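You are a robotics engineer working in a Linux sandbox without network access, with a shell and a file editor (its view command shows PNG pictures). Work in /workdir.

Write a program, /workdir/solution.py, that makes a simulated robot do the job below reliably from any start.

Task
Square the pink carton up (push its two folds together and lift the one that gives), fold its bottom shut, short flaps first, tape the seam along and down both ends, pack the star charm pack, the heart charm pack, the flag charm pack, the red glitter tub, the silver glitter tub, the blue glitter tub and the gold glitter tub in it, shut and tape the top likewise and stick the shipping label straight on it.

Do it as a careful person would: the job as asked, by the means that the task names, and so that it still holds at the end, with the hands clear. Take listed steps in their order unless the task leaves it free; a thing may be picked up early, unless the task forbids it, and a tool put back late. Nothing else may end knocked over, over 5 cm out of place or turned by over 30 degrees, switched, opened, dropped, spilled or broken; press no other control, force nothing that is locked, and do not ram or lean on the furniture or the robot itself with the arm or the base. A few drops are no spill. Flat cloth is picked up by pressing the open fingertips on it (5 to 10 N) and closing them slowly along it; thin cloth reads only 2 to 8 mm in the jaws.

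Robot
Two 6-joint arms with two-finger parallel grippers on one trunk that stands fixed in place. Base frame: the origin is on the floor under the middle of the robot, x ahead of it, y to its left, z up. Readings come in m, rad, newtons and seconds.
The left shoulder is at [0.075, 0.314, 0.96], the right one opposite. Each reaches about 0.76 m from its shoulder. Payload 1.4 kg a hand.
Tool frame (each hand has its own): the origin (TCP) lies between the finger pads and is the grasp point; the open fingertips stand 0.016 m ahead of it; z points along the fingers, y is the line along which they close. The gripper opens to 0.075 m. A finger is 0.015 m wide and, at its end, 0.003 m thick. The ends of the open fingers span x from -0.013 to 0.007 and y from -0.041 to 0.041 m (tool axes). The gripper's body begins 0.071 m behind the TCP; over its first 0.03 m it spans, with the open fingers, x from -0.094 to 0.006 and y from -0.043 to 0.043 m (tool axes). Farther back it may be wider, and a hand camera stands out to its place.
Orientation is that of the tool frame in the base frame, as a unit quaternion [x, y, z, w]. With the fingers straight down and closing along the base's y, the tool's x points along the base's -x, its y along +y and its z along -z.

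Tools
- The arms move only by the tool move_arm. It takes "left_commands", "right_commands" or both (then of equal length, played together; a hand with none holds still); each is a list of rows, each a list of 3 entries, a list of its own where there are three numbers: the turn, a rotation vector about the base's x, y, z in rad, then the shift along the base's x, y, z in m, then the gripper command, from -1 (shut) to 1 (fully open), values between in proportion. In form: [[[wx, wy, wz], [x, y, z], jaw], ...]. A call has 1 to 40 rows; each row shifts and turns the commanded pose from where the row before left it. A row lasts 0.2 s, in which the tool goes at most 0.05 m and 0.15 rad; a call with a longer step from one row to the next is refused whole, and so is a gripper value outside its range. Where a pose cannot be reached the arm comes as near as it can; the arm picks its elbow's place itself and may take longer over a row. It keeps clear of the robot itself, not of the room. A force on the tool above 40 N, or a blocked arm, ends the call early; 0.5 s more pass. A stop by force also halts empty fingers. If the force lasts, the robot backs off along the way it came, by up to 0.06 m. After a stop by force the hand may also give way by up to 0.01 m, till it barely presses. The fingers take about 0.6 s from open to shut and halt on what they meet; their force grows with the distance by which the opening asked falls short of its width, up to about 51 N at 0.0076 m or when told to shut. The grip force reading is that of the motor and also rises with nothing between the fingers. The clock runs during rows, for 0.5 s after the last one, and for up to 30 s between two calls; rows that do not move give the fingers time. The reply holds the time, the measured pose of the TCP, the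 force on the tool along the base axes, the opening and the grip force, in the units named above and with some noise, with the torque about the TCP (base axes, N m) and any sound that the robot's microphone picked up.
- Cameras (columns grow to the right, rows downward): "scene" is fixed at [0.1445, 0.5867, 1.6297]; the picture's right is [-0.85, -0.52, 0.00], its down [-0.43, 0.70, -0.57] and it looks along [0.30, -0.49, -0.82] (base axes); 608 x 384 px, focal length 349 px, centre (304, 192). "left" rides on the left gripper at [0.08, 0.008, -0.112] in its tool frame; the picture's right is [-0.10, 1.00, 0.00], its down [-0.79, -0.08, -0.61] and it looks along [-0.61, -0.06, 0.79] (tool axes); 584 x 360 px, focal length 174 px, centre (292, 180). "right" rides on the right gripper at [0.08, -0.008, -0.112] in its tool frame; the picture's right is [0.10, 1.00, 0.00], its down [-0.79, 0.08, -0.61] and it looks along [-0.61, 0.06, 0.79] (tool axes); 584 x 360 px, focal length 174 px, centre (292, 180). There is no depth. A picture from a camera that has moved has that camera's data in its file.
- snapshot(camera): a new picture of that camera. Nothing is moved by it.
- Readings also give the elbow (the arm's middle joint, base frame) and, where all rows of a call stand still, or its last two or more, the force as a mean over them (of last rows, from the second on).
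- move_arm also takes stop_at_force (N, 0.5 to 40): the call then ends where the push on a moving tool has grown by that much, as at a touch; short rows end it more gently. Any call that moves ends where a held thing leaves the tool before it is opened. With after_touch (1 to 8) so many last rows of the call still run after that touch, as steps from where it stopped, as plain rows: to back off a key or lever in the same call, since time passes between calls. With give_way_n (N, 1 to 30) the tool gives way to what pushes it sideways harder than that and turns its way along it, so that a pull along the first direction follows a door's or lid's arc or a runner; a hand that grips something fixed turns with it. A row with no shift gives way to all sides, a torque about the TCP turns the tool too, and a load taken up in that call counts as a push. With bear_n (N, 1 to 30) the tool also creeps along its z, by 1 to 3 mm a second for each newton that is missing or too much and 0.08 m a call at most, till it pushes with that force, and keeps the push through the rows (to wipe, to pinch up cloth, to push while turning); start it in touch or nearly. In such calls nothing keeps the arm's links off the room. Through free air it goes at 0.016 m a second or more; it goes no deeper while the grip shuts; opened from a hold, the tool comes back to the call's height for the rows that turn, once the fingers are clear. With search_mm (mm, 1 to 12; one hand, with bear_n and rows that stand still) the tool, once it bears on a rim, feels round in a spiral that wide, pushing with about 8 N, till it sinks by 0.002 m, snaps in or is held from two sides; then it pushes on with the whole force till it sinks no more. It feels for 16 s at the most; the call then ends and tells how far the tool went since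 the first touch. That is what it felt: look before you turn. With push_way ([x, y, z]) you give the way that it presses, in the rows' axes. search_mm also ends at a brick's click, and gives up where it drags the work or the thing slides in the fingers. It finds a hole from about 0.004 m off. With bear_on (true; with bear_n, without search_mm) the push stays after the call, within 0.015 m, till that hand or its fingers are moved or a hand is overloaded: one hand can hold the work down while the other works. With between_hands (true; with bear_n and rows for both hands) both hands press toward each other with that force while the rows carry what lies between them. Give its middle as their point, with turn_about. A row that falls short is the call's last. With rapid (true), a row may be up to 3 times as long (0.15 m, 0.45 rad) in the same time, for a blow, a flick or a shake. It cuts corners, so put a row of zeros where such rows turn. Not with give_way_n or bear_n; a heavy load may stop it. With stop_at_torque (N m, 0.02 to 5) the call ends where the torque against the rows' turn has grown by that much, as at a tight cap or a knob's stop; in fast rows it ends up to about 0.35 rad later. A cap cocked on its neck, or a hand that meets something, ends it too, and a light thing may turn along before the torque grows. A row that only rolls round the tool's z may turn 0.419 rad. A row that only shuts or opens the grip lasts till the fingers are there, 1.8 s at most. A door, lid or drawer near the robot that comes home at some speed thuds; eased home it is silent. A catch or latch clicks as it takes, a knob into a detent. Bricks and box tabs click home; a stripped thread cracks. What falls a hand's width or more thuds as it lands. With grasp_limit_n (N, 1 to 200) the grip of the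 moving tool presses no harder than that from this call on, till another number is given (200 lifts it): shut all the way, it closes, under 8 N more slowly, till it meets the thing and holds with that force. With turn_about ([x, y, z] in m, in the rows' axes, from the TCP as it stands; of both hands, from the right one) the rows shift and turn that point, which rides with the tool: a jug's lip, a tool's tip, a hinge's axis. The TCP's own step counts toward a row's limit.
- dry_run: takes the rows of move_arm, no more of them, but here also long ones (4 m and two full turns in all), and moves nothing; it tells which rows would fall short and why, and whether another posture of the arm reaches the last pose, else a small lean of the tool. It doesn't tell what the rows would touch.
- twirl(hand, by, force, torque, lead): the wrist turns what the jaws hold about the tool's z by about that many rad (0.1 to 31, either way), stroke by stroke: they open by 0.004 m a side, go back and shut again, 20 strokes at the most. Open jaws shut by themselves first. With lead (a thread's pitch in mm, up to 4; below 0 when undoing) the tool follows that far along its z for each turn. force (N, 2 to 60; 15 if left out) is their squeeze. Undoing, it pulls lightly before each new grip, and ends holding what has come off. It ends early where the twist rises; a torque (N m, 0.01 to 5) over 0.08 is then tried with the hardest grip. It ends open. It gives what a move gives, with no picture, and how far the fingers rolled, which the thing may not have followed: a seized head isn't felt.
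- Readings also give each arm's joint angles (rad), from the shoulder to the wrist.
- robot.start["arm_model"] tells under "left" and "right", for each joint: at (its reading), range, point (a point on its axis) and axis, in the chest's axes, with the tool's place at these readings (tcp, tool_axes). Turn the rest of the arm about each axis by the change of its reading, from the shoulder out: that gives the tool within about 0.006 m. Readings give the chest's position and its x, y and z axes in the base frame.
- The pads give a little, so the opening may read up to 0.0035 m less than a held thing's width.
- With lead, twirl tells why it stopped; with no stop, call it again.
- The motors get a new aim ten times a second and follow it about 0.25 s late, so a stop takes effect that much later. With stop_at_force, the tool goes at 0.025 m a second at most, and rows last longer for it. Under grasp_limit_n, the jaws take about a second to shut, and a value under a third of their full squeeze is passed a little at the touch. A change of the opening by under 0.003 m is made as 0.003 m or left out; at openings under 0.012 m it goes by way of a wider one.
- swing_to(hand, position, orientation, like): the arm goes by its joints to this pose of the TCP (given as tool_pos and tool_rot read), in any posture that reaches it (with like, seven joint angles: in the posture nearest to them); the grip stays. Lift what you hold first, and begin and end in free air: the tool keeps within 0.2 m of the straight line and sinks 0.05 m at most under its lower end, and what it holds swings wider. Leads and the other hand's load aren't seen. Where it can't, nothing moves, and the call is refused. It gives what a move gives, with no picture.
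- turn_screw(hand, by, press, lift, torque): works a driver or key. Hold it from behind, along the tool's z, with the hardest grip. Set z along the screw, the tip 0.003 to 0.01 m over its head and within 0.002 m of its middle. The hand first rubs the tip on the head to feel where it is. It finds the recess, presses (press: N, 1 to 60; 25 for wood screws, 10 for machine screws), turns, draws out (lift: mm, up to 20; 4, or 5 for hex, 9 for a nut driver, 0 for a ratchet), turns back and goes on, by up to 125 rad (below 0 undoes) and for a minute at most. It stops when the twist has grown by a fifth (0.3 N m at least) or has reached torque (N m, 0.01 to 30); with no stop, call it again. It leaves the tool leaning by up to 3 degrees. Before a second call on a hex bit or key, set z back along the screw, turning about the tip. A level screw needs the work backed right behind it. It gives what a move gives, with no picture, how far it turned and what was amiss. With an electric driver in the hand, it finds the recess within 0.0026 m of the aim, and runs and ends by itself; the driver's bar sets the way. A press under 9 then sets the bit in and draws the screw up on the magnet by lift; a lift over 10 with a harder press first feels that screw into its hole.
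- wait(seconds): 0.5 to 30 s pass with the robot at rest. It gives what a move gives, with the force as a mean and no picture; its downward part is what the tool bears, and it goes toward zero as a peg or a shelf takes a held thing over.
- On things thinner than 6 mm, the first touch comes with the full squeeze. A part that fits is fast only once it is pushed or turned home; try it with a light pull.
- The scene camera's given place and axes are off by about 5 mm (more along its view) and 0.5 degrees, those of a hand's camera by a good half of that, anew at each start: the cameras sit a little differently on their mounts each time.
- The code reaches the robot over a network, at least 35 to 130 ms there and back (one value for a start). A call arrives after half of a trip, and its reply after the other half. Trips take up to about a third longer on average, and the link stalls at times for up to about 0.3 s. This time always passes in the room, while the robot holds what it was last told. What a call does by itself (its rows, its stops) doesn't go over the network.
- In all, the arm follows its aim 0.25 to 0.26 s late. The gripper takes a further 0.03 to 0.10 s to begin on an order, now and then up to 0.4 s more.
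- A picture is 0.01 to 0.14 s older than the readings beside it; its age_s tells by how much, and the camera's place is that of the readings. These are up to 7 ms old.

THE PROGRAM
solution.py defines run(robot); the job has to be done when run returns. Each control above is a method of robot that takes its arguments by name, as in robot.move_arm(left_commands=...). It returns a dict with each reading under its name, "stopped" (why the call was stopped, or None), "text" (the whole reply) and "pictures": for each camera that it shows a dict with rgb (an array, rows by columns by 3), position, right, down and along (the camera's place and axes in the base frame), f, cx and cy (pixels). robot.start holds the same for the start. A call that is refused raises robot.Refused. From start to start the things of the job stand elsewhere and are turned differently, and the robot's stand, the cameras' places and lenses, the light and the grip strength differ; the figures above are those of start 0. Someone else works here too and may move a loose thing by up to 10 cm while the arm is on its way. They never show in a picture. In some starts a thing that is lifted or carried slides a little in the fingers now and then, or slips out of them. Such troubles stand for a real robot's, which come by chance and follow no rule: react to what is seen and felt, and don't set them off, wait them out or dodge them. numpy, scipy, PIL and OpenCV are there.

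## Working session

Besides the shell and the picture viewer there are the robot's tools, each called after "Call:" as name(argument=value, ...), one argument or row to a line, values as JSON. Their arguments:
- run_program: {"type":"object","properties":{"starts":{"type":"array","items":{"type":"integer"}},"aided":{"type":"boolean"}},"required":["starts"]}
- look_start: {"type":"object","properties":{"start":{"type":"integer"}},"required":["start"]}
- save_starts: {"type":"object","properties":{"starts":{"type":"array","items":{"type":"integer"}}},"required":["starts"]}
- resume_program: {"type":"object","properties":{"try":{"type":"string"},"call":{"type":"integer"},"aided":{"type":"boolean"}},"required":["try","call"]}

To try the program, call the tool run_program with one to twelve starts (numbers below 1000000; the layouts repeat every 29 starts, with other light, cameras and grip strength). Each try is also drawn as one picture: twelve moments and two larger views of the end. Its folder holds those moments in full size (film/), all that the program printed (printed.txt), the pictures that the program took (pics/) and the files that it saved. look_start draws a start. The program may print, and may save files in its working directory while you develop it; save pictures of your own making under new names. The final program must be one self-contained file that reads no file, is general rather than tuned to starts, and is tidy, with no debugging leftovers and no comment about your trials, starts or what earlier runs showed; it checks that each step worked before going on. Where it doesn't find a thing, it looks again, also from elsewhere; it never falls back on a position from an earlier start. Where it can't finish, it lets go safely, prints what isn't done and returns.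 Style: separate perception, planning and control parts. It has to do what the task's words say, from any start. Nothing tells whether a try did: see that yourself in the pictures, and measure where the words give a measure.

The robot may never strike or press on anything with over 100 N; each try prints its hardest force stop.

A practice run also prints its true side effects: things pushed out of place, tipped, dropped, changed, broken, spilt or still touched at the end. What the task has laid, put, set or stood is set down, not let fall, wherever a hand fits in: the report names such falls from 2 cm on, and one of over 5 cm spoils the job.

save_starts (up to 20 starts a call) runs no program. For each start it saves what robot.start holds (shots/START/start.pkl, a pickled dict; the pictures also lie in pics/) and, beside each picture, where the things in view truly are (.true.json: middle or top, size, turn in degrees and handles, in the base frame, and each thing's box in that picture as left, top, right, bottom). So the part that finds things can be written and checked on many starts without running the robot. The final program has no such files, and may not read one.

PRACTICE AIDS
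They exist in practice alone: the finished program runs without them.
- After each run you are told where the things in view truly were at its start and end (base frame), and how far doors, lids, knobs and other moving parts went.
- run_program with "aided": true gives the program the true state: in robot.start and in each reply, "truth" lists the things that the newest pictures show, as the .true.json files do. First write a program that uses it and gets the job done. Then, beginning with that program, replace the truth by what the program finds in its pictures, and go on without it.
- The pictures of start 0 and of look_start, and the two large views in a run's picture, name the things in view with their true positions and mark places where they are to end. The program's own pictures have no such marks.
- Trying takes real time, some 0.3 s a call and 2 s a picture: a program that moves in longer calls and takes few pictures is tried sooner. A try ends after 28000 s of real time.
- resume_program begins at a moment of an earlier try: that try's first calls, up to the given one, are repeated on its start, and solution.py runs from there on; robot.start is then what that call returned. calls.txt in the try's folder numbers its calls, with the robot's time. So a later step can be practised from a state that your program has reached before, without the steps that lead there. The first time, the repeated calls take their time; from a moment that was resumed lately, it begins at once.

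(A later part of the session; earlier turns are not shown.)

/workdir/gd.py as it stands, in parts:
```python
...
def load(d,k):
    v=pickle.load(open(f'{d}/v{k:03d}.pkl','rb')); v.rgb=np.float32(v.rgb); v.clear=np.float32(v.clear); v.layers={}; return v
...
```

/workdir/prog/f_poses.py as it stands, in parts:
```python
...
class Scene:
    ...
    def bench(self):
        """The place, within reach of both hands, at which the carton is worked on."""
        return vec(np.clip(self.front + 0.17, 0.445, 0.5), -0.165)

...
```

```bash
cd /workdir; cat prog/l_turn.py prog/m_pack.py prog/n_label.py | grep -v '^# ---'; for s in 2 4 7 10 14 16 22 25 27; do echo -n "$s: "; grep -h "^   carton \[" runs/058_start$s/printed.txt | sed -E 's/.*\] \(([-0-9,]*)\) y([-0-9]*).*/\1\/\2/' | head -12 | tr '\n' ' '; echo; done
```

```text
from k_tape import *

# Control: turning the carton over


class Turner(Worker):
    """Pinches the carton between both hands to turn it round on the table, and to lay it on its side."""

    FORCE, HANDOVER = 12.0, -57.0

    def close(self, pinch):
        rig, carton = self.rig, self.scene.carton
        ready = {hand: T for hand, (T, _) in pinch.poses(carton, 0.025).items()}
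        self.go({hand: shifted(T, 0.05 * Z) for hand, T in ready.items()}, SHUT)
        expect(self.eyes.carton_stayed(*HANDS), "the carton has moved")
        rig.track(ready, speed=0.1)
        rig.track({hand: T for hand, (T, _) in pinch.poses(carton, 0.006).items()}, speed=0.06)
        pinch.half += self.lead(pinch.poses(carton))

    def lead(self, *stages, down=0.0, speed=0.08):
        """Takes the pinch through stages; returns how much farther apart than planned each hand stays."""
        rig = self.rig
        rig.move({hand: [(stage[hand][0], -self.FORCE * stage[hand][1] - down * Z) for stage in stages] for hand in HANDS},
                 speed=speed, turn=0.5)
        wider = np.mean([rig.lag(hand) @ stages[-1][hand][1] for hand in HANDS])
        expect(abs(wider) < 0.014, "the carton has slipped from between the hands")
        for hand, (T, normal) in stages[-1].items():
            rig.hands[hand].aim = shifted(T, wider * normal)
        rig.correct(*HANDS, gain=0.6)
        return wider

    def part(self, stage):
        self.rig.relax()
        self.rig.move({hand: [shifted(T, 0.004 * normal), shifted(T, 0.03 * normal), shifted(T, 0.04 * normal + 0.06 * Z)]
                       for hand, (T, normal) in stage.items()}, speed=0.1)

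    def drag(self, pinch, goal):
        carton, self.scene.becoming = self.scene.carton, (goal,)
        for shares in ((0.15, 0.3), (0.5, 0.7), (0.85, 1.0)):
            self.lead(*(pinch.poses(partway(carton, goal, s)) for s in shares), down=0.7)
        self.scene.carton = goal

    def swivel(self):
        """Turns the carton so far that the right hand can get at its farther end."""
        scene, pinch = self.scene, Pinch(ends=False)
        if scene.carton.yaw > self.HANDOVER + 6:
            self.close(pinch)
            self.drag(pinch, replace(scene.carton, place=scene.bench() - [0.01, 0], yaw=self.HANDOVER))
            self.part(pinch.poses(scene.carton))
            expect(self.eyes.carton(scene.carton, lean=2).yaw < self.HANDOVER + 6, "the carton did not turn")

    def lay_down(self):
        """Lays the carton on its side, with its open top toward the robot."""
        scene, pinch = self.scene, Pinch(ends=True)
        if not scene.carton.standing:
            return
        self.swivel()
        self.close(pinch)
        self.drag(pinch, replace(scene.carton, place=scene.bench(), yaw=ACROSS))
        carton, tilt = scene.carton, Pinch.CARRIED
        lying = Carton(vec(max(0.48, scene.front + 0.17), carton.place[1]), ACROSS, -carton.lean, standing=False, floored=True)
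        foot = replace(carton, place=lying.place - (WALL / 2 + FLAP + SHORT / 2 + BOARD) * vec(-sin(ACROSS), cos(ACROSS)))
        scene.becoming = foot, lying
        self.lead(pinch.poses(carton, lift=0.025), speed=0.05)
        for s in (1 / 3, 2 / 3, 1):
            self.lead(pinch.poses(partway(carton, foot, s), tilt=s * tilt, lift=0.018))
        self.lead(pinch.poses(foot, tilt=tilt), speed=0.04)
        for tilts in ((52, 58), (65, 72), (79, 85), (90,)):
            self.lead(*(pinch.poses(foot, tilt=tilt) for tilt in tilts), down=1.5, speed=0.05)
        self.part(pinch.poses(foot, tilt=90))
        self.eyes.carton(lying, lean=3)
from l_turn import *

# Control: packing


class Packer(Worker):
    """Packs the goods with the right hand, to which the left one brings those that it can't take where they stand."""

    def __init__(self, rig, eyes, porter):
        super().__init__(rig, eyes)
        self.porter = porter

    def flare(self):
        """Bends both short flaps outward at once, which makes room for the hand."""
        rig, carton = self.rig, self.scene.carton
        starts = dict(zip(HANDS, (carton.angle("near"), carton.angle("far"))))
        ready = {hand: flaring(carton, hand, starts[hand], 0.014)[0] for hand in HANDS}
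        self.go({hand: shifted(T, 0.045 * Z) for hand, T in ready.items()}, SHUT)
        expect(self.eyes.carton_stayed(*HANDS), "the carton has moved")
        rig.track(ready, speed=0.1)
        for angle in (-8, -25, -42, -54, -60):
            rig.track({hand: flaring(carton, hand, min(angle, starts[hand])) for hand in HANDS}, speed=0.08)
        rig.relax()
        back = {hand: flaring(carton, hand, -25, 0.008)[0] for hand in HANDS}
        rig.move({hand: [flaring(carton, hand, -42, 0.002)[0], T, shifted(T, 0.05 * Z)] for hand, T in back.items()}, speed=0.1)
        carton = self.eyes.carton(carton.folded(near=-27, far=-27), loose=SIDES)
        expect(max(carton.angle("near"), carton.angle("far")) < -17, "a short flap sprang back")

    def grasp(self, thing):
        return stowing_grasp(thing, self.scene.solids("table", thing.kind))

    def bring(self, kind, first):
        """Has a thing set down where the right hand can take it; for the first in turn that place is cleared if need be."""
        def handy(thing):
            return self.grasp(thing)[1]

        scene = self.scene
        if handy(scene.goods[kind]) < 0.3:
            self.porter.shift(kind, scene.handover(), [scene.carton.solid()], handy)
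        if first and handy(scene.goods[kind]) < 0.08:
            self.porter.hand_over(kind, [scene.carton.solid()], handy)
        return handy(scene.goods[kind]) > 0.08

    def pack(self, count):
        """Packs the goods in their order till so many are in; one that can't be got at yet waits for the next."""
        scene = self.scene
        if scene.missing():
            self.find_lost()
        while len(scene.packed) < count:
            waiting = [kind for kind in GOODS if kind in scene.goods]
            kind = next((kind for kind in waiting if self.bring(kind, kind == waiting[0])), None)
            self.stow(kind or max(waiting, key=lambda kind: self.grasp(scene.goods[kind])[1]))

    def find_lost(self):
        """Looks for goods that have slipped out, on the table and then in the carton."""
        scene = self.scene
        try:
            self.eyes.goods(scene.missing())
        except Trouble:
            scene.packed += tuple(self.eyes.inside(scene.missing()))
            if scene.missing():
                raise

    def stow(self, kind):
        rig, scene = self.rig, self.scene
        self.go({"left": REST["left"]})
        self.porter.take("right", kind, self.grasp)
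        self.go({"right": Stowage.way(scene.carton, kind)[0]})
        scene.carton = self.eyes.glance("right") or self.eyes.carton(scene.carton, ["left"], lean=2)
        *way, down = Stowage.way(scene.carton, kind)
        for T in way:
            rig.track({"right": T}, speed=0.12)
        rig.move({"right": down}, speed=0.05, hold=1)
        self.porter.unload()
        scene.packed += (kind,)
        rig.move({"right": jaw_for(2 * kind.half + 0.008)}, hold=2)
        rig.move({"right": way[::-1]}, speed=0.12)
from m_pack import *

# Control: the label


class Labeller(Worker):
    """Peels the label off its feeder with the left hand and sticks it on the top, along the seam.

    `sticker` is set while the label is in the fingers.
    """

    sticker, laid = None, False

    def take_stock(self):
        """The hands that hold the label."""
        return [] if self.sticker is None else ["left"]

    def peel(self):
        rig = self.rig
        self.go({"right": vantage("right", self.scene.carton, self.scene.solids())})
        self.eyes.label()
        sticker = Sticker(self.scene)
        expect(sticker.merit > BRUSHING, "the label can't be reached")
        T = sticker.feeder @ sticker.pinch(sticker.dip)
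        self.go({"left": backed(T, 0.04)}, jaw_for(0.03))
        rig.track({"left": backed(T, 0.018)}, speed=0.08)
        rig.track({"left": T}, speed=0.04)
        rig.move({"left": T})
        rig.move({"left": SHUT}, hold=3)
        rig.move({"left": sticker.peeling()}, speed=0.04)
        self.sticker = sticker

    def stick(self):
        if self.laid:
            return
        if self.sticker is None:
            self.peel()
        rig, scene, sticker = self.rig, self.scene, self.sticker
        rig.hands["left"].carry([(0, 0, 0.055, 0.045)])
        self.go({"left": sticker.laying(scene.carton)[0]})
        rig.hands["left"].carry()
        if self.eyes.label_on_feeder("right"):
            self.sticker = None
            raise Trouble("the label has stayed on its feeder")
        carton = self.eyes.carton(scene.carton, ["right"], lean=2)
        self.go({"right": Sticker.pinning(carton, 0.09)}, SHUT)
        for T in sticker.laying(carton):
            rig.track({"left": T}, speed=0.05)
        rig.track({"right": Sticker.pinning(carton, 0.015)}, speed=0.1)
        rig.move({"right": [Sticker.pinning(carton), -7 * Z]}, speed=0.04, hold=1)
        self.sticker, self.laid = None, True
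        rig.move({"left": (shifted(T, 0.004 * Z), jaw_for(0.014))}, hold=2)
        rig.move({"left": backed(shifted(T, 0.004 * Z), 0.035)}, speed=0.03)
        rig.relax()
        rig.move({"left": shifted(backed(T, 0.05), 0.05 * Z), "right": Sticker.pinning(carton, 0.06)}, speed=0.1)

    def smooth(self):
        """Strokes the label down, first near its middle and then near its sides."""
        rig, carton = self.rig, self.scene.carton
        self.go({"left": Sticker.stroking(carton, 0.03, 0.04), "right": Sticker.anchoring(carton, 0.04)}, SHUT)
        rig.track({"right": Sticker.anchoring(carton, 0.01)}, speed=0.1)
        rig.move({"right": [Sticker.anchoring(carton), -16 * Z]}, speed=0.04)
        rig.correct("right", gain=0.5)
        for opening in (0.014, 0.042):
            rig.track({"left": (Sticker.stroking(carton, 0.04, 0.015), jaw_for(opening))}, speed=0.12)
            rig.move({"left": [(Sticker.stroking(carton, along), -4.5 * Z) for along in (0.04, -0.046)] +
                              [Sticker.stroking(carton, -0.046, 0.025)]}, speed=0.05)
        rig.relax()
        rig.move({"left": Sticker.stroking(carton, -0.046, 0.05), "right": Sticker.anchoring(carton, 0.05)}, speed=0.1)
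        carton = self.eyes.carton(carton, lean=2)
        label = self.eyes.label_on(carton)
        expect(label is not None and abs(wrap(label.yaw - carton.yaw, 180)) < 8, "the label is not seen to lie straight on the carton")
2: 429,-189/-90 423,-185/-90 420,-146/-94 526,-80/-138 423,-141/-95 423,-141/-95 421,-144/-93 422,-141/-94 420,-148/-94 430,-39/-98 423,-140/-94 425,-138/-95 
4: 456,-233/-109 435,-210/-94 435,-210/-94 431,-209/-94 427,-169/-100 541,-94/-147 429,-167/-100 428,-166/-100 441,-177/-87 427,-166/-100 427,-170/-100 446,-65/-103 
7: 342,-262/-76 413,-220/-86 412,-217/-86 406,-184/-91 407,-149/-33 407,-181/-91 407,-181/-91 407,-182/-89 406,-181/-90 406,-187/-91 400,-126/-42 409,-182/-91 
10: 526,-138/-90 522,-133/-90 526,-125/-91 526,-125/-91 529,-130/-89 527,-270/-92 531,-132/-89 507,-207/-99 526,-125/-91 526,-125/-91 525,-123/-91 524,-122/-91 
14: 546,-279/-104 545,-273/-103 551,-275/-102 552,-275/-103 504,-178/-86 518,-173/-91 521,-187/-91 529,-192/-92 499,-168/-37 500,-165/-35 518,-158/-29 519,-147/-27 
16: 549,-205/-99 549,-209/-99 558,-220/-99 559,-219/-99 506,-178/-86 523,-173/-93 526,-192/-93 531,-196/-94 497,-167/-37 497,-167/-37 503,-159/-35 502,-159/-35 
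22: 495,-152/-90 496,-149/-90 496,-149/-90 496,-148/-90 494,-147/-90 504,-156/-89 504,-152/-89 510,-175/-85 524,-168/-91 529,-181/-92 536,-186/-92 536,-186/-92 
25: 437,-279/-97 429,-275/-97 429,-231/-101 546,-160/-141 431,-225/-101 431,-225/-101 429,-233/-100 431,-225/-102 429,-232/-101 457,-141/-108 433,-224/-101 433,-224/-101 
27: 511,-170/-90 506,-171/-89 515,-175/-88 516,-172/-88 506,-174/-86 517,-167/-90 521,-178/-91 526,-180/-91 498,-160/-35 506,-152/-31 505,-132/-30 501,-135/-31 
```

```bash
cd /workdir; cat > cks.py <<'E'
import sys,glob,pickle; from gt import *
I=lambda v,k=1:','.join(str(int(round(x*k))) for x in v)
for d in sorted(glob.glob(f'/workdir/runs/{sys.argv[1]}_*'),key=lambda d:int(d.split('start')[1])):
    o=[]
    for f in sorted(glob.glob(d+'/ck_*')):
        n=int(f.split('ck_')[1][:2])
        if n in map(int,sys.argv[2:]):
            s=pickle.load(open(f,'rb'))['scene']; c=s.carton; o.append(f"{n}:{I(c.place-s.bench(),1e3)}/{c.yaw:.0f} l{c.lean:.0f} ({I(c.flaps)})")
    if o: print(d.split('_')[1][5:],I(s.bench()[:1],1e3),' | '.join(o))
E
python3 cks.py 058 5 6 7 8 9; python3 cks.py 058 10 11 12 20 21 22 23; grep -h "^   carton \[\|TROUBLE\|^==" runs/058_start7/printed.txt | sed -n 12,30p | cut -c1-200
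```

```text
2 445 5:6,-2/-86 l8 (6,-18,0,-2) | 6:21,-5/-89 l2 (2,-20,72,70) | 7:4,11/-33 l1 (37,-23,86,86) | 8:5,29/-32 l1 (56,43,88,88) | 9:27,23/-23 l1 (90,90,90,90)
4 445 5:8,-2/-85 l8 (4,-18,0,-2) | 6:27,-5/-92 l3 (1,-20,72,68) | 7:5,3/-33 l1 (34,-20,86,86) | 8:6,20/-32 l2 (54,43,88,88)
7 445 5:12,-7/-86 l7 (6,-20,-4,0) | 6:28,-11/-88 l3 (4,-22,68,68) | 7:36,6/-35 l1 (37,-26,86,86) | 8:42,29/-33 l-1 (55,44,88,88)
10 500 5:11,-5/-85 l7 (2,-18,0,0) | 6:41,-11/-96 l3 (0,-20,68,67) | 7:0,7/-34 l1 (36,-22,86,86) | 8:3,23/-32 l0 (54,43,88,88)
14 500 5:4,-13/-86 l8 (2,-18,0,1) | 6:29,-27/-92 l3 (0,-18,72,66) | 7:18,7/-29 l-2 (34,-22,86,86) | 8:19,18/-27 l-3 (54,44,88,88)
16 500 5:6,-13/-86 l8 (4,-17,-2,-2) | 6:31,-31/-94 l3 (2,-18,72,67) | 7:3,6/-35 l-0 (34,-20,86,86) | 8:8,23/-32 l2 (54,43,88,88)
22 500 5:10,-10/-85 l7 (4,-20,-5,1) | 6:36,-21/-92 l2 (2,-22,73,66) | 7:7,12/-33 l1 (36,-23,86,86) | 8:6,20/-32 l0 (56,43,88,88)
25 445 5:7,-3/-85 l8 (4,-18,0,-2) | 6:19,-8/-88 l3 (1,-18,70,67) | 7:55,6/-39 l-2 (36,-22,86,86) | 8:57,28/-39 l-2 (55,40,88,88)
27 500 5:6,-9/-86 l7 (4,-20,0,0) | 6:26,-15/-91 l2 (1,-20,73,67) | 7:6,13/-31 l2 (37,-22,86,86) | 8:5,33/-30 l2 (55,42,88,88)
2 445 10:35,1/-86 l-1 (0,1,2,0) | 11:5,8/-78 l-1 (4,-18,0,-2) | 12:1,12/-78 l-1 (2,-18,-30,-29) | 20:3,12/-79 l-1 (2,-18,62,62) | 21:-6,8/-38 l0 (36,-22,86,86) | 22:-4,19/-36 l1 (55,42,88,88) | 23:2,19/-34 l1 (91,90,90,90)
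   carton [36, 37, 38] (407,-182) y-89 l48 f(-3,4,1,3) a0.21 n47 err(-2,0,0) 0.5 | C(409,-182,742) y-90 t0 bw=97 rw=83
   carton [36, 37, 38] (406,-181) y-90 l12 f(-2,4,0,2) a0.56 n148 err(-3,1,0) -0.5 | C(409,-182,742) y-90 t0 bw=97 rw=83
   carton [36, 37, 38] (406,-187) y-91 l51 f(-3,4,0,3) a0.33 n71 err(-3,-5,0) -0.5 | C(409,-182,742) y-90 t0 bw=97 rw=83
   carton [36, 37, 38] (400,-126) y-42 l47 f(-3,4,0,3) a0.13 n25 err(-9,56,0) 47.7 | C(409,-182,742) y-90 t0 bw=97 rw=83
   carton [39, 40, 41] (409,-182) y-91 l7 f(-1,4,-1,2) a0.85 n232 err(0,0,0) -0.5 | C(409,-182,742) y-90 t0 bw=97 lw=83 rw=83
== 4 square the carton up: t=215.0 call 169
   carton [42, 43] (408,-178) y-91 l7 f(-1,4,-2,1) a0.81 n140 err(-1,4,0) -0.8 | C(409,-182,742) y-90 t0 bw=97 lw=83 rw=83
   carton [44, 45, 46] (457,-172) y-86 l7 f(6,-13,4,1) a0.80 n230 err(0,-1,1) -0.5 | C(533,-174,866) y95 t90 bbf=-18 bw=97 lw=83 rw=83
   carton [47, 48, 49] (467,-165) y-88 l6 f(3,-16,3,29) a0.81 n240 err(2,-1,1) -1.3 | C(541,-169,866) y93 t90 bbf=-18 bw=95 lbf=23 lw=85 rw=85
   carton [50, 51, 52] (471,-174) y-88 l4 f(5,-16,28,31) a0.79 n216 err(2,-2,1) -0.1 | C(546,-175,866) y92 t90 bbf=-18 bw=94 lbf=23 lw=86 rbf=23 rw=86
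   carton [53, 54, 55] (473,-176) y-88 l3 f(4,-20,74,74) a0.83 n238 err(1,-2,1) -0.2 | C(549,-175,866) y92 t90 bbf=-18 bw=93 lbf=68 lw=87 rbf=67 rw=87
   carton [56, 57] (445,-169) y-38 l-1 f(0,-22,105,105) a0.40 n67 err(-6,2,-16) -0.2 | C(497,-110,883) y142 t91 bbf=-16 bw=92 lbf=111 lw=88 rbf=104 rw=88
   carton [56, 57] (446,-170) y-38 l-1 f(1,-21,105,105) a0.42 n72 err(-6,2,-16) 0.3 | C(497,-110,883) y142 t91 bbf=-16 bw=92 lbf=111 lw=88 rbf=104 rw=88
## TROUBLE call 250 t=310 start the bottom's first long flap: the carton is not seen as it should be ['start_long_flap:136', 'spread:128', 'carton:64', 'expect:18']
   carton [58, 59, 60] (443,-176) y-47 l3 f(-10,-16,105,105) a0.80 n158 err(1,6,1) -0.4 | C(501,-132,866) y133 t90 bbf=-16 bw=93 lbf=68 lw=87 rbf=56 rw=87
   carton [58, 59, 60] (443,-178) y-47 l4 f(4,-17,105,105) a0.87 n164 err(2,3,1) -0.5 | C(501,-132,866) y133 t90 bbf=-16 bw=93 lbf=68 lw=87 rbf=56 rw=87
   carton [58, 59, 60] (466,-168) y-90 l-4 f(-11,-22,68,78) a0.08 n19 err(42,-30,1) -42.9 | C(501,-132,866) y133 t90 bbf=-16 bw=93 lbf=68 lw=87 rbf=56 rw=87
   carton [58, 59, 60] (443,-177) y-48 l4 f(4,-17,68,68) a0.88 n165 err(2,3,1) -0.5 | C(501,-132,866) y133 t90 bbf=-16 bw=93 lbf=68 lw=87 rbf=56 rw=87
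   carton [58, 59, 60] (443,-176) y-47 l3 f(-9,-16,72,73) a0.82 n161 err(1,6,1) -0.4 | C(501,-132,866) y133 t90 bbf=-16 bw=93 lbf=68 lw=87 rbf=56 rw=87
```

```bash
cd /workdir; for s in 7 2 14; do grep -h -B4 "^## TROUBLE.*not seen as" runs/058_start$s/printed.txt | grep -v '^\[' | sed -E 's/ [lrb]w=[0-9]*//g' | cut -c1-230 | tail -4; done; grep -h "^   carton \[\|  carton \[" runs/058_*/printed.txt | sed -E 's/.* a([0-9.]+) n([0-9]+) err\(([-0-9,]*)\) ([-0-9.]+).*/\1 \2 \3 \4/' | awk '{split($3,e,","); d=sqrt(e[1]^2+e[2]^2); y=$4<0?-$4:$4; b=int($1*10); if(d<7&&y<3) g[b]++; else w[b]++} END{for(b=0;b<10;b++) print b/10,g[b]+0,w[b]+0}'
```

```text
   carton [69, 70, 71] (484,-142) y-32 l1 f(57,41,88,88) a0.53 n149 err(-2,-3,1) -0.3 | C(528,-75,866) y148 t90 bbf=37 fbf=52 lbf=88 rbf=88
   carton [69, 70, 71] (484,-140) y-32 l1 f(57,39,88,88) a0.48 n126 err(-2,0,1) -0.5 | C(528,-75,866) y148 t90 bbf=37 fbf=52 lbf=88 rbf=88
     left=54     right=42
## TROUBLE call 338 t=383 fold the bottom's long flaps: the carton is not seen as it should be ['fold_long_flaps:173', 'carton:64', 'expect:18']
   carton [64, 65] (447,-139) y-32 l1 f(56,45,88,88) a0.53 n94 err(-1,0,1) -1.2 | C(490,-74,866) y149 t90 bbf=44 fbf=52 lbf=88 rbf=87
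   carton [64, 65] (447,-139) y-32 l1 f(56,45,88,88) a0.53 n94 err(-1,0,1) -1.2 | C(490,-74,866) y149 t90 bbf=44 fbf=52 lbf=88 rbf=87

## TROUBLE call 318 t=382 tape the bottom: the carton is not seen as it should be ['tape:87', 'prepare:55', 'carton:64', 'expect:18']
   carton [76, 77, 78] (519,-147) y-27 l-3 f(56,45,88,88) a0.54 n179 err(1,1,1) -1.0 | C(549,-78,866) y154 t90 bbf=44 fbf=52 lbf=88 rbf=89
   carton [76, 77, 78] (519,-147) y-27 l-3 f(56,45,88,88) a0.54 n179 err(1,1,1) -1.0 | C(549,-78,866) y154 t90 bbf=44 fbf=52 lbf=88 rbf=89
     left=54     right=43
## TROUBLE call 361 t=406 tape the bottom: the carton is not seen as it should be ['recover:68', 'carton_anew:76', 'carton:64', 'expect:18']
0 0 20
0.1 0 3
0.2 6 3
0.3 7 8
0.4 8 6
0.5 25 8
0.6 53 6
0.7 90 9
0.8 100 0
0.9 42 0
```

```bash
cd /workdir; grep "carton \[" runs/058_*/printed.txt | sed -E 's/runs.058_start([0-9]*).printed.txt:.*carton (\[[0-9, ]*\]) ([^ ]*) (y[^ ]*) (l[^ ]*) (f[^ ]*) a([0-9.]+) n([0-9]+) err\(([-0-9,]*)\) ([-0-9.]+).*/\7 \8 \9 | \1 \2 \4 \5 \6/' | awk '{split($3,e,","); d=sqrt(e[1]^2+e[2]^2); if(d>=7&&$1>=0.4) print}' | uniq | cut -c1-110
```

```text
0.41 101 0,-145,0 | 10 [33, 34, 35] y-92 l-1 f(0,0,0,1)
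0.42 89 4,-7,0 | 10 [33, 34, 35] y-89 l50 f(0,0,-1,0)
0.72 222 7,-2,1 | 16 [57, 58, 59] y-32 l2 f(62,42,88,88)
0.76 258 7,-1,1 | 16 [57, 58, 59] y-32 l2 f(59,41,88,88)
0.51 144 -4,-8,0 | 18 [26, 27, 28] y-79 l6 f(0,1,1,0)
0.49 136 -1,-9,0 | 18 [35, 36, 37] y-79 l4 f(-1,2,-1,3)
0.41 106 0,-7,0 | 18 [35, 36, 37] y-79 l36 f(-1,2,-1,3)
0.52 133 -1,-7,0 | 18 [35, 36, 37] y-79 l51 f(-1,2,-2,3)
0.53 120 0,-11,0 | 28 [31, 32, 33] y-72 l39 f(0,0,-2,-1)
0.52 118 0,-12,0 | 28 [31, 32, 33] y-72 l39 f(0,0,-2,-1)
0.51 113 -2,-10,0 | 28 [40, 41, 42] y-72 l39 f(-3,3,-2,2)
0.50 112 -2,-11,0 | 28 [40, 41, 42] y-72 l39 f(-3,3,-2,2)
0.56 105 8,1,3 | 7 [64, 65] y-39 l10 f(3,-16,105,105)
0.54 96 10,0,3 | 7 [64, 65] y-37 l12 f(3,-17,105,105)
0.66 155 -4,-6,1 | 7 [72, 73, 74] y-30 l4 f(53,42,88,88)
0.68 158 -4,-6,1 | 7 [72, 73, 74] y-30 l4 f(53,42,88,88)
0.64 131 -5,-6,1 | 7 [72, 73, 74] y-29 l5 f(54,-31,86,86)
0.64 133 -6,-6,1 | 7 [72, 73, 74] y-29 l5 f(54,-31,86,86)
0.67 157 -4,-6,1 | 7 [72, 73, 74] y-30 l4 f(53,42,86,86)
0.68 159 -4,-6,1 | 7 [72, 73, 74] y-30 l4 f(53,42,86,86)
0.40 86 -10,-1,1 | 7 [87, 88, 89] y-29 l3 f(90,90,90,90)
0.45 96 -10,0,1 | 7 [87, 88, 89] y-31 l2 f(90,90,90,90)
0.77 151 -7,-1,1 | 7 [87, 88, 89] y-33 l0 f(62,47,88,88)
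0.75 149 -7,-2,1 | 7 [87, 88, 89] y-33 l0 f(62,48,88,88)
0.72 176 -10,-8,1 | 7 [99, 100, 101] y-36 l-0 f(61,55,88,88)
0.72 172 -10,-8,1 | 7 [99, 100, 101] y-36 l-1 f(61,54,88,88)
0.70 207 3,-7,1 | 7 [102, 103, 104] y-38 l2 f(62,55,88,87)
0.76 135 5,-6,1 | 7 [111, 112] y-37 l2 f(61,53,88,87)
```

```bash
cd /workdir; sed -n 802,840p runs/058_start2/printed.txt | sed -E 's/ [lrb]w=[0-9]*//g; s/ [lrfb][bt]f=(90|89|91)//g' | cut -c1-190 | grep -v "^ *\.$"
```

```text
== 24 put the gun back: t=1531.2 call 1355
   shipping label [222] (568,70) s0.96 err(-5,0) 0 z0.815 t0
[1542] peel:28 l(504,80,832) e(0,1,5) F(-2,2,3) w30 | C(491,-85,792) y-34 t90
[1544] peel:29 l(520,74,821) e(0,0,1) F(-3,1,3) w30 | C(491,-85,792) y-34 t90
[1545] peel:30 l(520,75,818) e(0,1,-3) F(1,-1,-3) w30 | C(491,-85,792) y-34 t90
[1548] peel:31 l(521,75,823) e(2,0,3) F(-4,0,3) w0 | C(491,-85,792) y-34 t90 L(574,70,820) y-90 t0
[1551] peel:32 l(527,75,905) e(0,1,-4) F(1,0,-3) w0 | C(491,-85,792) y-34 t90 L(568,71,874) y-91 t39
   shipping label [223, 224] (575,27) s0.63 err(107,138) 36 z0.91 t35

## TROUBLE call 1382 t=1554 stick the label on: the label has stayed on its feeder ['stick:46']
Trying again: the label has stayed on its feeder.
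[1556] back_off:45 l(421,-68,994) e(1,0,1) F(0,0,-3) w0 r(372,-289,1074) e(4,0,2) F(-3,2,-4) w60 | C(491,-85,792) y-34 t90 L(453,-93,963) y-123 t35
   carton [225, 226, 227] (448,-147) y-34 l0 f(91,90,90,90) a0.73 n207 err(1,1,1) 0.2 | C(491,-85,792) y-34 t90 L(308,422,923) y0 t90
   carton [225, 226, 227] (448,-147) y-34 l0 f(91,90,90,90) a0.73 n207 err(1,1,1) 0.2 | C(491,-85,792) y-34 t90 L(308,422,923) y0 t90
   carton [228, 229, 230] (447,-146) y-34 l0 f(91,90,90,90) a0.81 n300 err(-1,3,1) 0.3 | C(491,-85,792) y-34 t90 L(380,-37,956) y-61 t89
   shipping label [231] (590,40) s0.66 err(43,-18) -0 z0.884 t64

## TROUBLE call 1397 t=1569 stick the label on: the label can't be reached ['stick:39', 'peel:25', 'expect:18']
Trying again: the label can't be reached.
[1572] back_off:45 l(528,81,997) e(3,-1,2) F(-6,3,-3) w75 r(372,-292,1074) e(4,-2,1) F(-2,2,-3) w60 | C(491,-85,792) y-34 t90 L(529,43,947) y-16 t90
   carton [232, 233, 234] (448,-147) y-34 l0 f(92,90,90,90) a0.73 n206 err(0,1,1) 0.3 | C(491,-85,792) y-34 t90 L(303,383,923) y1 t89
   carton [232, 233, 234] (448,-147) y-34 l0 f(92,90,90,90) a0.73 n206 err(0,1,1) 0.3 | C(491,-85,792) y-34 t90 L(303,383,923) y1 t89
   carton [235, 236, 237] (447,-146) y-34 l1 f(92,91,90,89) a0.81 n302 err(0,3,1) 0.4 | C(491,-85,792) y-34 t90 L(346,-53,955) y-61 t90
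   shipping label [238] (608,-4) s0.54 err(39,-26) -2 z0.885 t70
[1589] peel:28 l(551,24,834) e(0,1,3) F(-3,2,4) w30 | C(491,-85,792) y-34 t90 L(597,17,819) y-96 t7
[1591] peel:29 l(568,11,832) e(4,-4,10) F(-4,3,6) w30 | C(491,-85,792) y-34 t90 L(614,5,818) y-95 t8
[1592] peel:30 l(569,11,832) e(5,-4,10) F(-4,2,5) w30 | C(491,-85,792) y-34 t90 L(615,4,818) y-94 t8
[1594] peel:31 l(567,13,825) e(3,-1,3) F(-1,0,3) w0 | C(491,-85,792) y-34 t90 L(617,4,821) y-95 t6
[1598] peel:32 l(567,13,897) e(-4,0,-11) F(1,1,-3) w0 | C(491,-85,792) y-34 t90 L(606,7,867) y-96 t40
   shipping label [239, 240] (578,24) s0.62 err(108,129) 30 z0.908 t34

## TROUBLE call 1436 t=1600 stick the label on: the label has stayed on its feeder ['stick:46']
TROUBLE stick the label on : the label has stayed on its feeder @ ['persist:77', 'stick:46']
C(491,-85,792) y-34 t90 L(470,-105,908) y-111 t34
[1603] back_off:45 l(419,-70,991) e(1,-1,0) F(0,1,-3) w0 r(369,-290,1074) e(2,-2,1) F(-4,2,-3) w60 | 
                                                                                                                                                                                              
```

```bash
cd /workdir; ls runs/058_start2/pics | grep png | tail -42 | tr '\n' ' '; sed -n 60,93p prog/d_finders.py
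```

```text
823_right.png 831_scene.png 832_right.png 842_left.png 854_left.png 857_right.png 865_scene.png 866_right.png 876_left.png 888_left.png 891_right.png 899_scene.png 900_right.png 910_left.png 921_scene.png 922_left.png 923_right.png 925_scene.png 926_left.png 927_right.png 929_scene.png 931_left.png 933_left.png 935_left.png 939_right.png 946_scene.png 947_right.png 970_scene.png 971_left.png 972_right.png 976_scene.png 978_scene.png 980_scene.png 982_scene.png 984_scene.png 986_scene.png 987_left.png 990_scene.png 992_scene.png 994_scene.png 996_scene.png 998_scene.png             priors += [spread(self.OFFSET_SPREAD, [0.0025] * 3), mount.covariance + spread([0.001] * 3, [0.005] * 3)]
        joints = {}
        for view in views:
            if view.camera in HANDS:
                q = ARMS[view.camera].solve(view.given @ inv(self.given[view.camera]))[0]
                joints[view] = q + ARMS[view.camera].sag(q)

        def model(x):
            self.biases = {hand: self.bias(hand, values) for hand, values in zip(HANDS, x[9:].reshape(2, 15))}
            self.scene, poses = twist(x[3:9]), []
            for view in views:
                bias = self.biases.get(view.camera)
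                poses.append(shifted(bias.arm.pose(joints[view] + bias.offsets), bias.shift) @ bias.mount if bias
                             else view.given @ self.scene)
            return {"lit pink": replace(carton, place=x[:2], yaw=np.degrees(x[2])).upper_face()}, poses

        fit = fit_outline(model, np.array(start), block_diag(*priors), views, (30, 30, 20, 12, 7, 4, 3, 3))
        for view, pose in zip(views, model(fit.values)[1]):
            view.pose = pose
        return replace(carton, place=fit.values[:2], yaw=np.degrees(fit.values[2])), fit.agreement


def find_thing(views, kind, low, high, taken=(), base=TABLE):
    """The best match for a kind of thing within an area, and its score."""
    def yaws(first, last, step):
        return np.arange(first, last, step) if kind.symmetry else [0.0]

    height, margin = base + kind.height, kind.half + 0.015
    plan = Plan(views, np.subtract(low, margin), np.add(high, margin), height, 0.002)
    place, yaw, _ = plan.match(kind.zones, kind.shape, yaws(-kind.symmetry / 2, kind.symmetry / 2, 9), taken)
    plan = Plan(views, place - margin - 0.025, place + margin + 0.025, height, 0.001)
    place, yaw, score = plan.match(kind.zones, kind.shape, yaws(yaw - 9, yaw + 10, 1.5), taken)
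    return Thing(kind, place, yaw), score
```

```bash
cd /workdir; ls runs/058_start2/pics | grep png | sort -n | awk -F_ '$1>1365' | tr '\n' ' '; cat sh.py | head -20
```

```text
1367_scene.png 1368_left.png 1369_right.png 1372_right.png 1377_right.png 1385_right.png 1389_left.png 1392_scene.png 1393_left.png 1394_right.png 1396_scene.png 1397_left.png 1398_right.png 1400_scene.png 1401_left.png 1402_right.png 1404_scene.png 1405_left.png 1406_right.png 1408_scene.png 1409_left.png 1410_right.png 1412_scene.png 1413_right.png 1415_scene.png 1416_left.png 1417_right.png 1419_scene.png 1420_left.png 1421_right.png 1423_scene.png 1424_left.png 1425_right.png 1428_left.png 1430_scene.png 1431_left.png 1432_right.png 1434_scene.png 1435_left.png 1436_right.png 1438_scene.png 1439_left.png 1440_right.png 1443_left.png 1446_scene.png 1447_left.png 1448_right.png 1450_scene.png 1451_left.png 1452_right.png 1454_scene.png 1455_left.png 1456_right.png 1458_scene.png 1459_left.png 1460_right.png 1462_scene.png 1463_left.png 1464_right.png 1466_scene.png 1467_right.png 1468_scene.png """python3 sh.py RUN cols zoom name[:x,y,w,h].. : sheet of saved pictures (hand pictures upright)"""
import sys,glob,cv2,numpy as np
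d=sorted(glob.glob(f"/workdir/runs/{sys.argv[1]}*"))[0]; cols=int(sys.argv[2]); z=float(sys.argv[3]); ims=[]
for a in sys.argv[4:]:
    n,*c=a.split(':'); f=sorted(glob.glob(f'{d}/pics/{n}*.png'))[0]; im=cv2.imread(f)
    if 'scene' not in f: im=im[::-1,::-1]
    if c: x,y,w,h=map(int,c[0].split(',')); im=im[y:y+h,x:x+w]
    im=cv2.resize(im,None,fx=z,fy=z,interpolation=cv2.INTER_CUBIC); cv2.putText(im,f.split('/')[-1][:-4],(3,14),0,0.5,(0,255,255),1); ims.append(im)
H,W=max(i.shape[0] for i in ims),max(i.shape[1] for i in ims); o=np.zeros((H*-(-len(ims)//cols),W*cols,3),np.uint8)
for k,i in enumerate(ims): o[k//cols*H:][:i.shape[0],k%cols*W:k%cols*W+i.shape[1]]=i
cv2.imwrite('/workdir/v/a.png',o)
```

```bash
cd /workdir; python3 sh.py 058_start2 3 0.9 1389_l 1401_l 1405_l 1409_l 1416_l 1413_r
```

```text
(no output)
```

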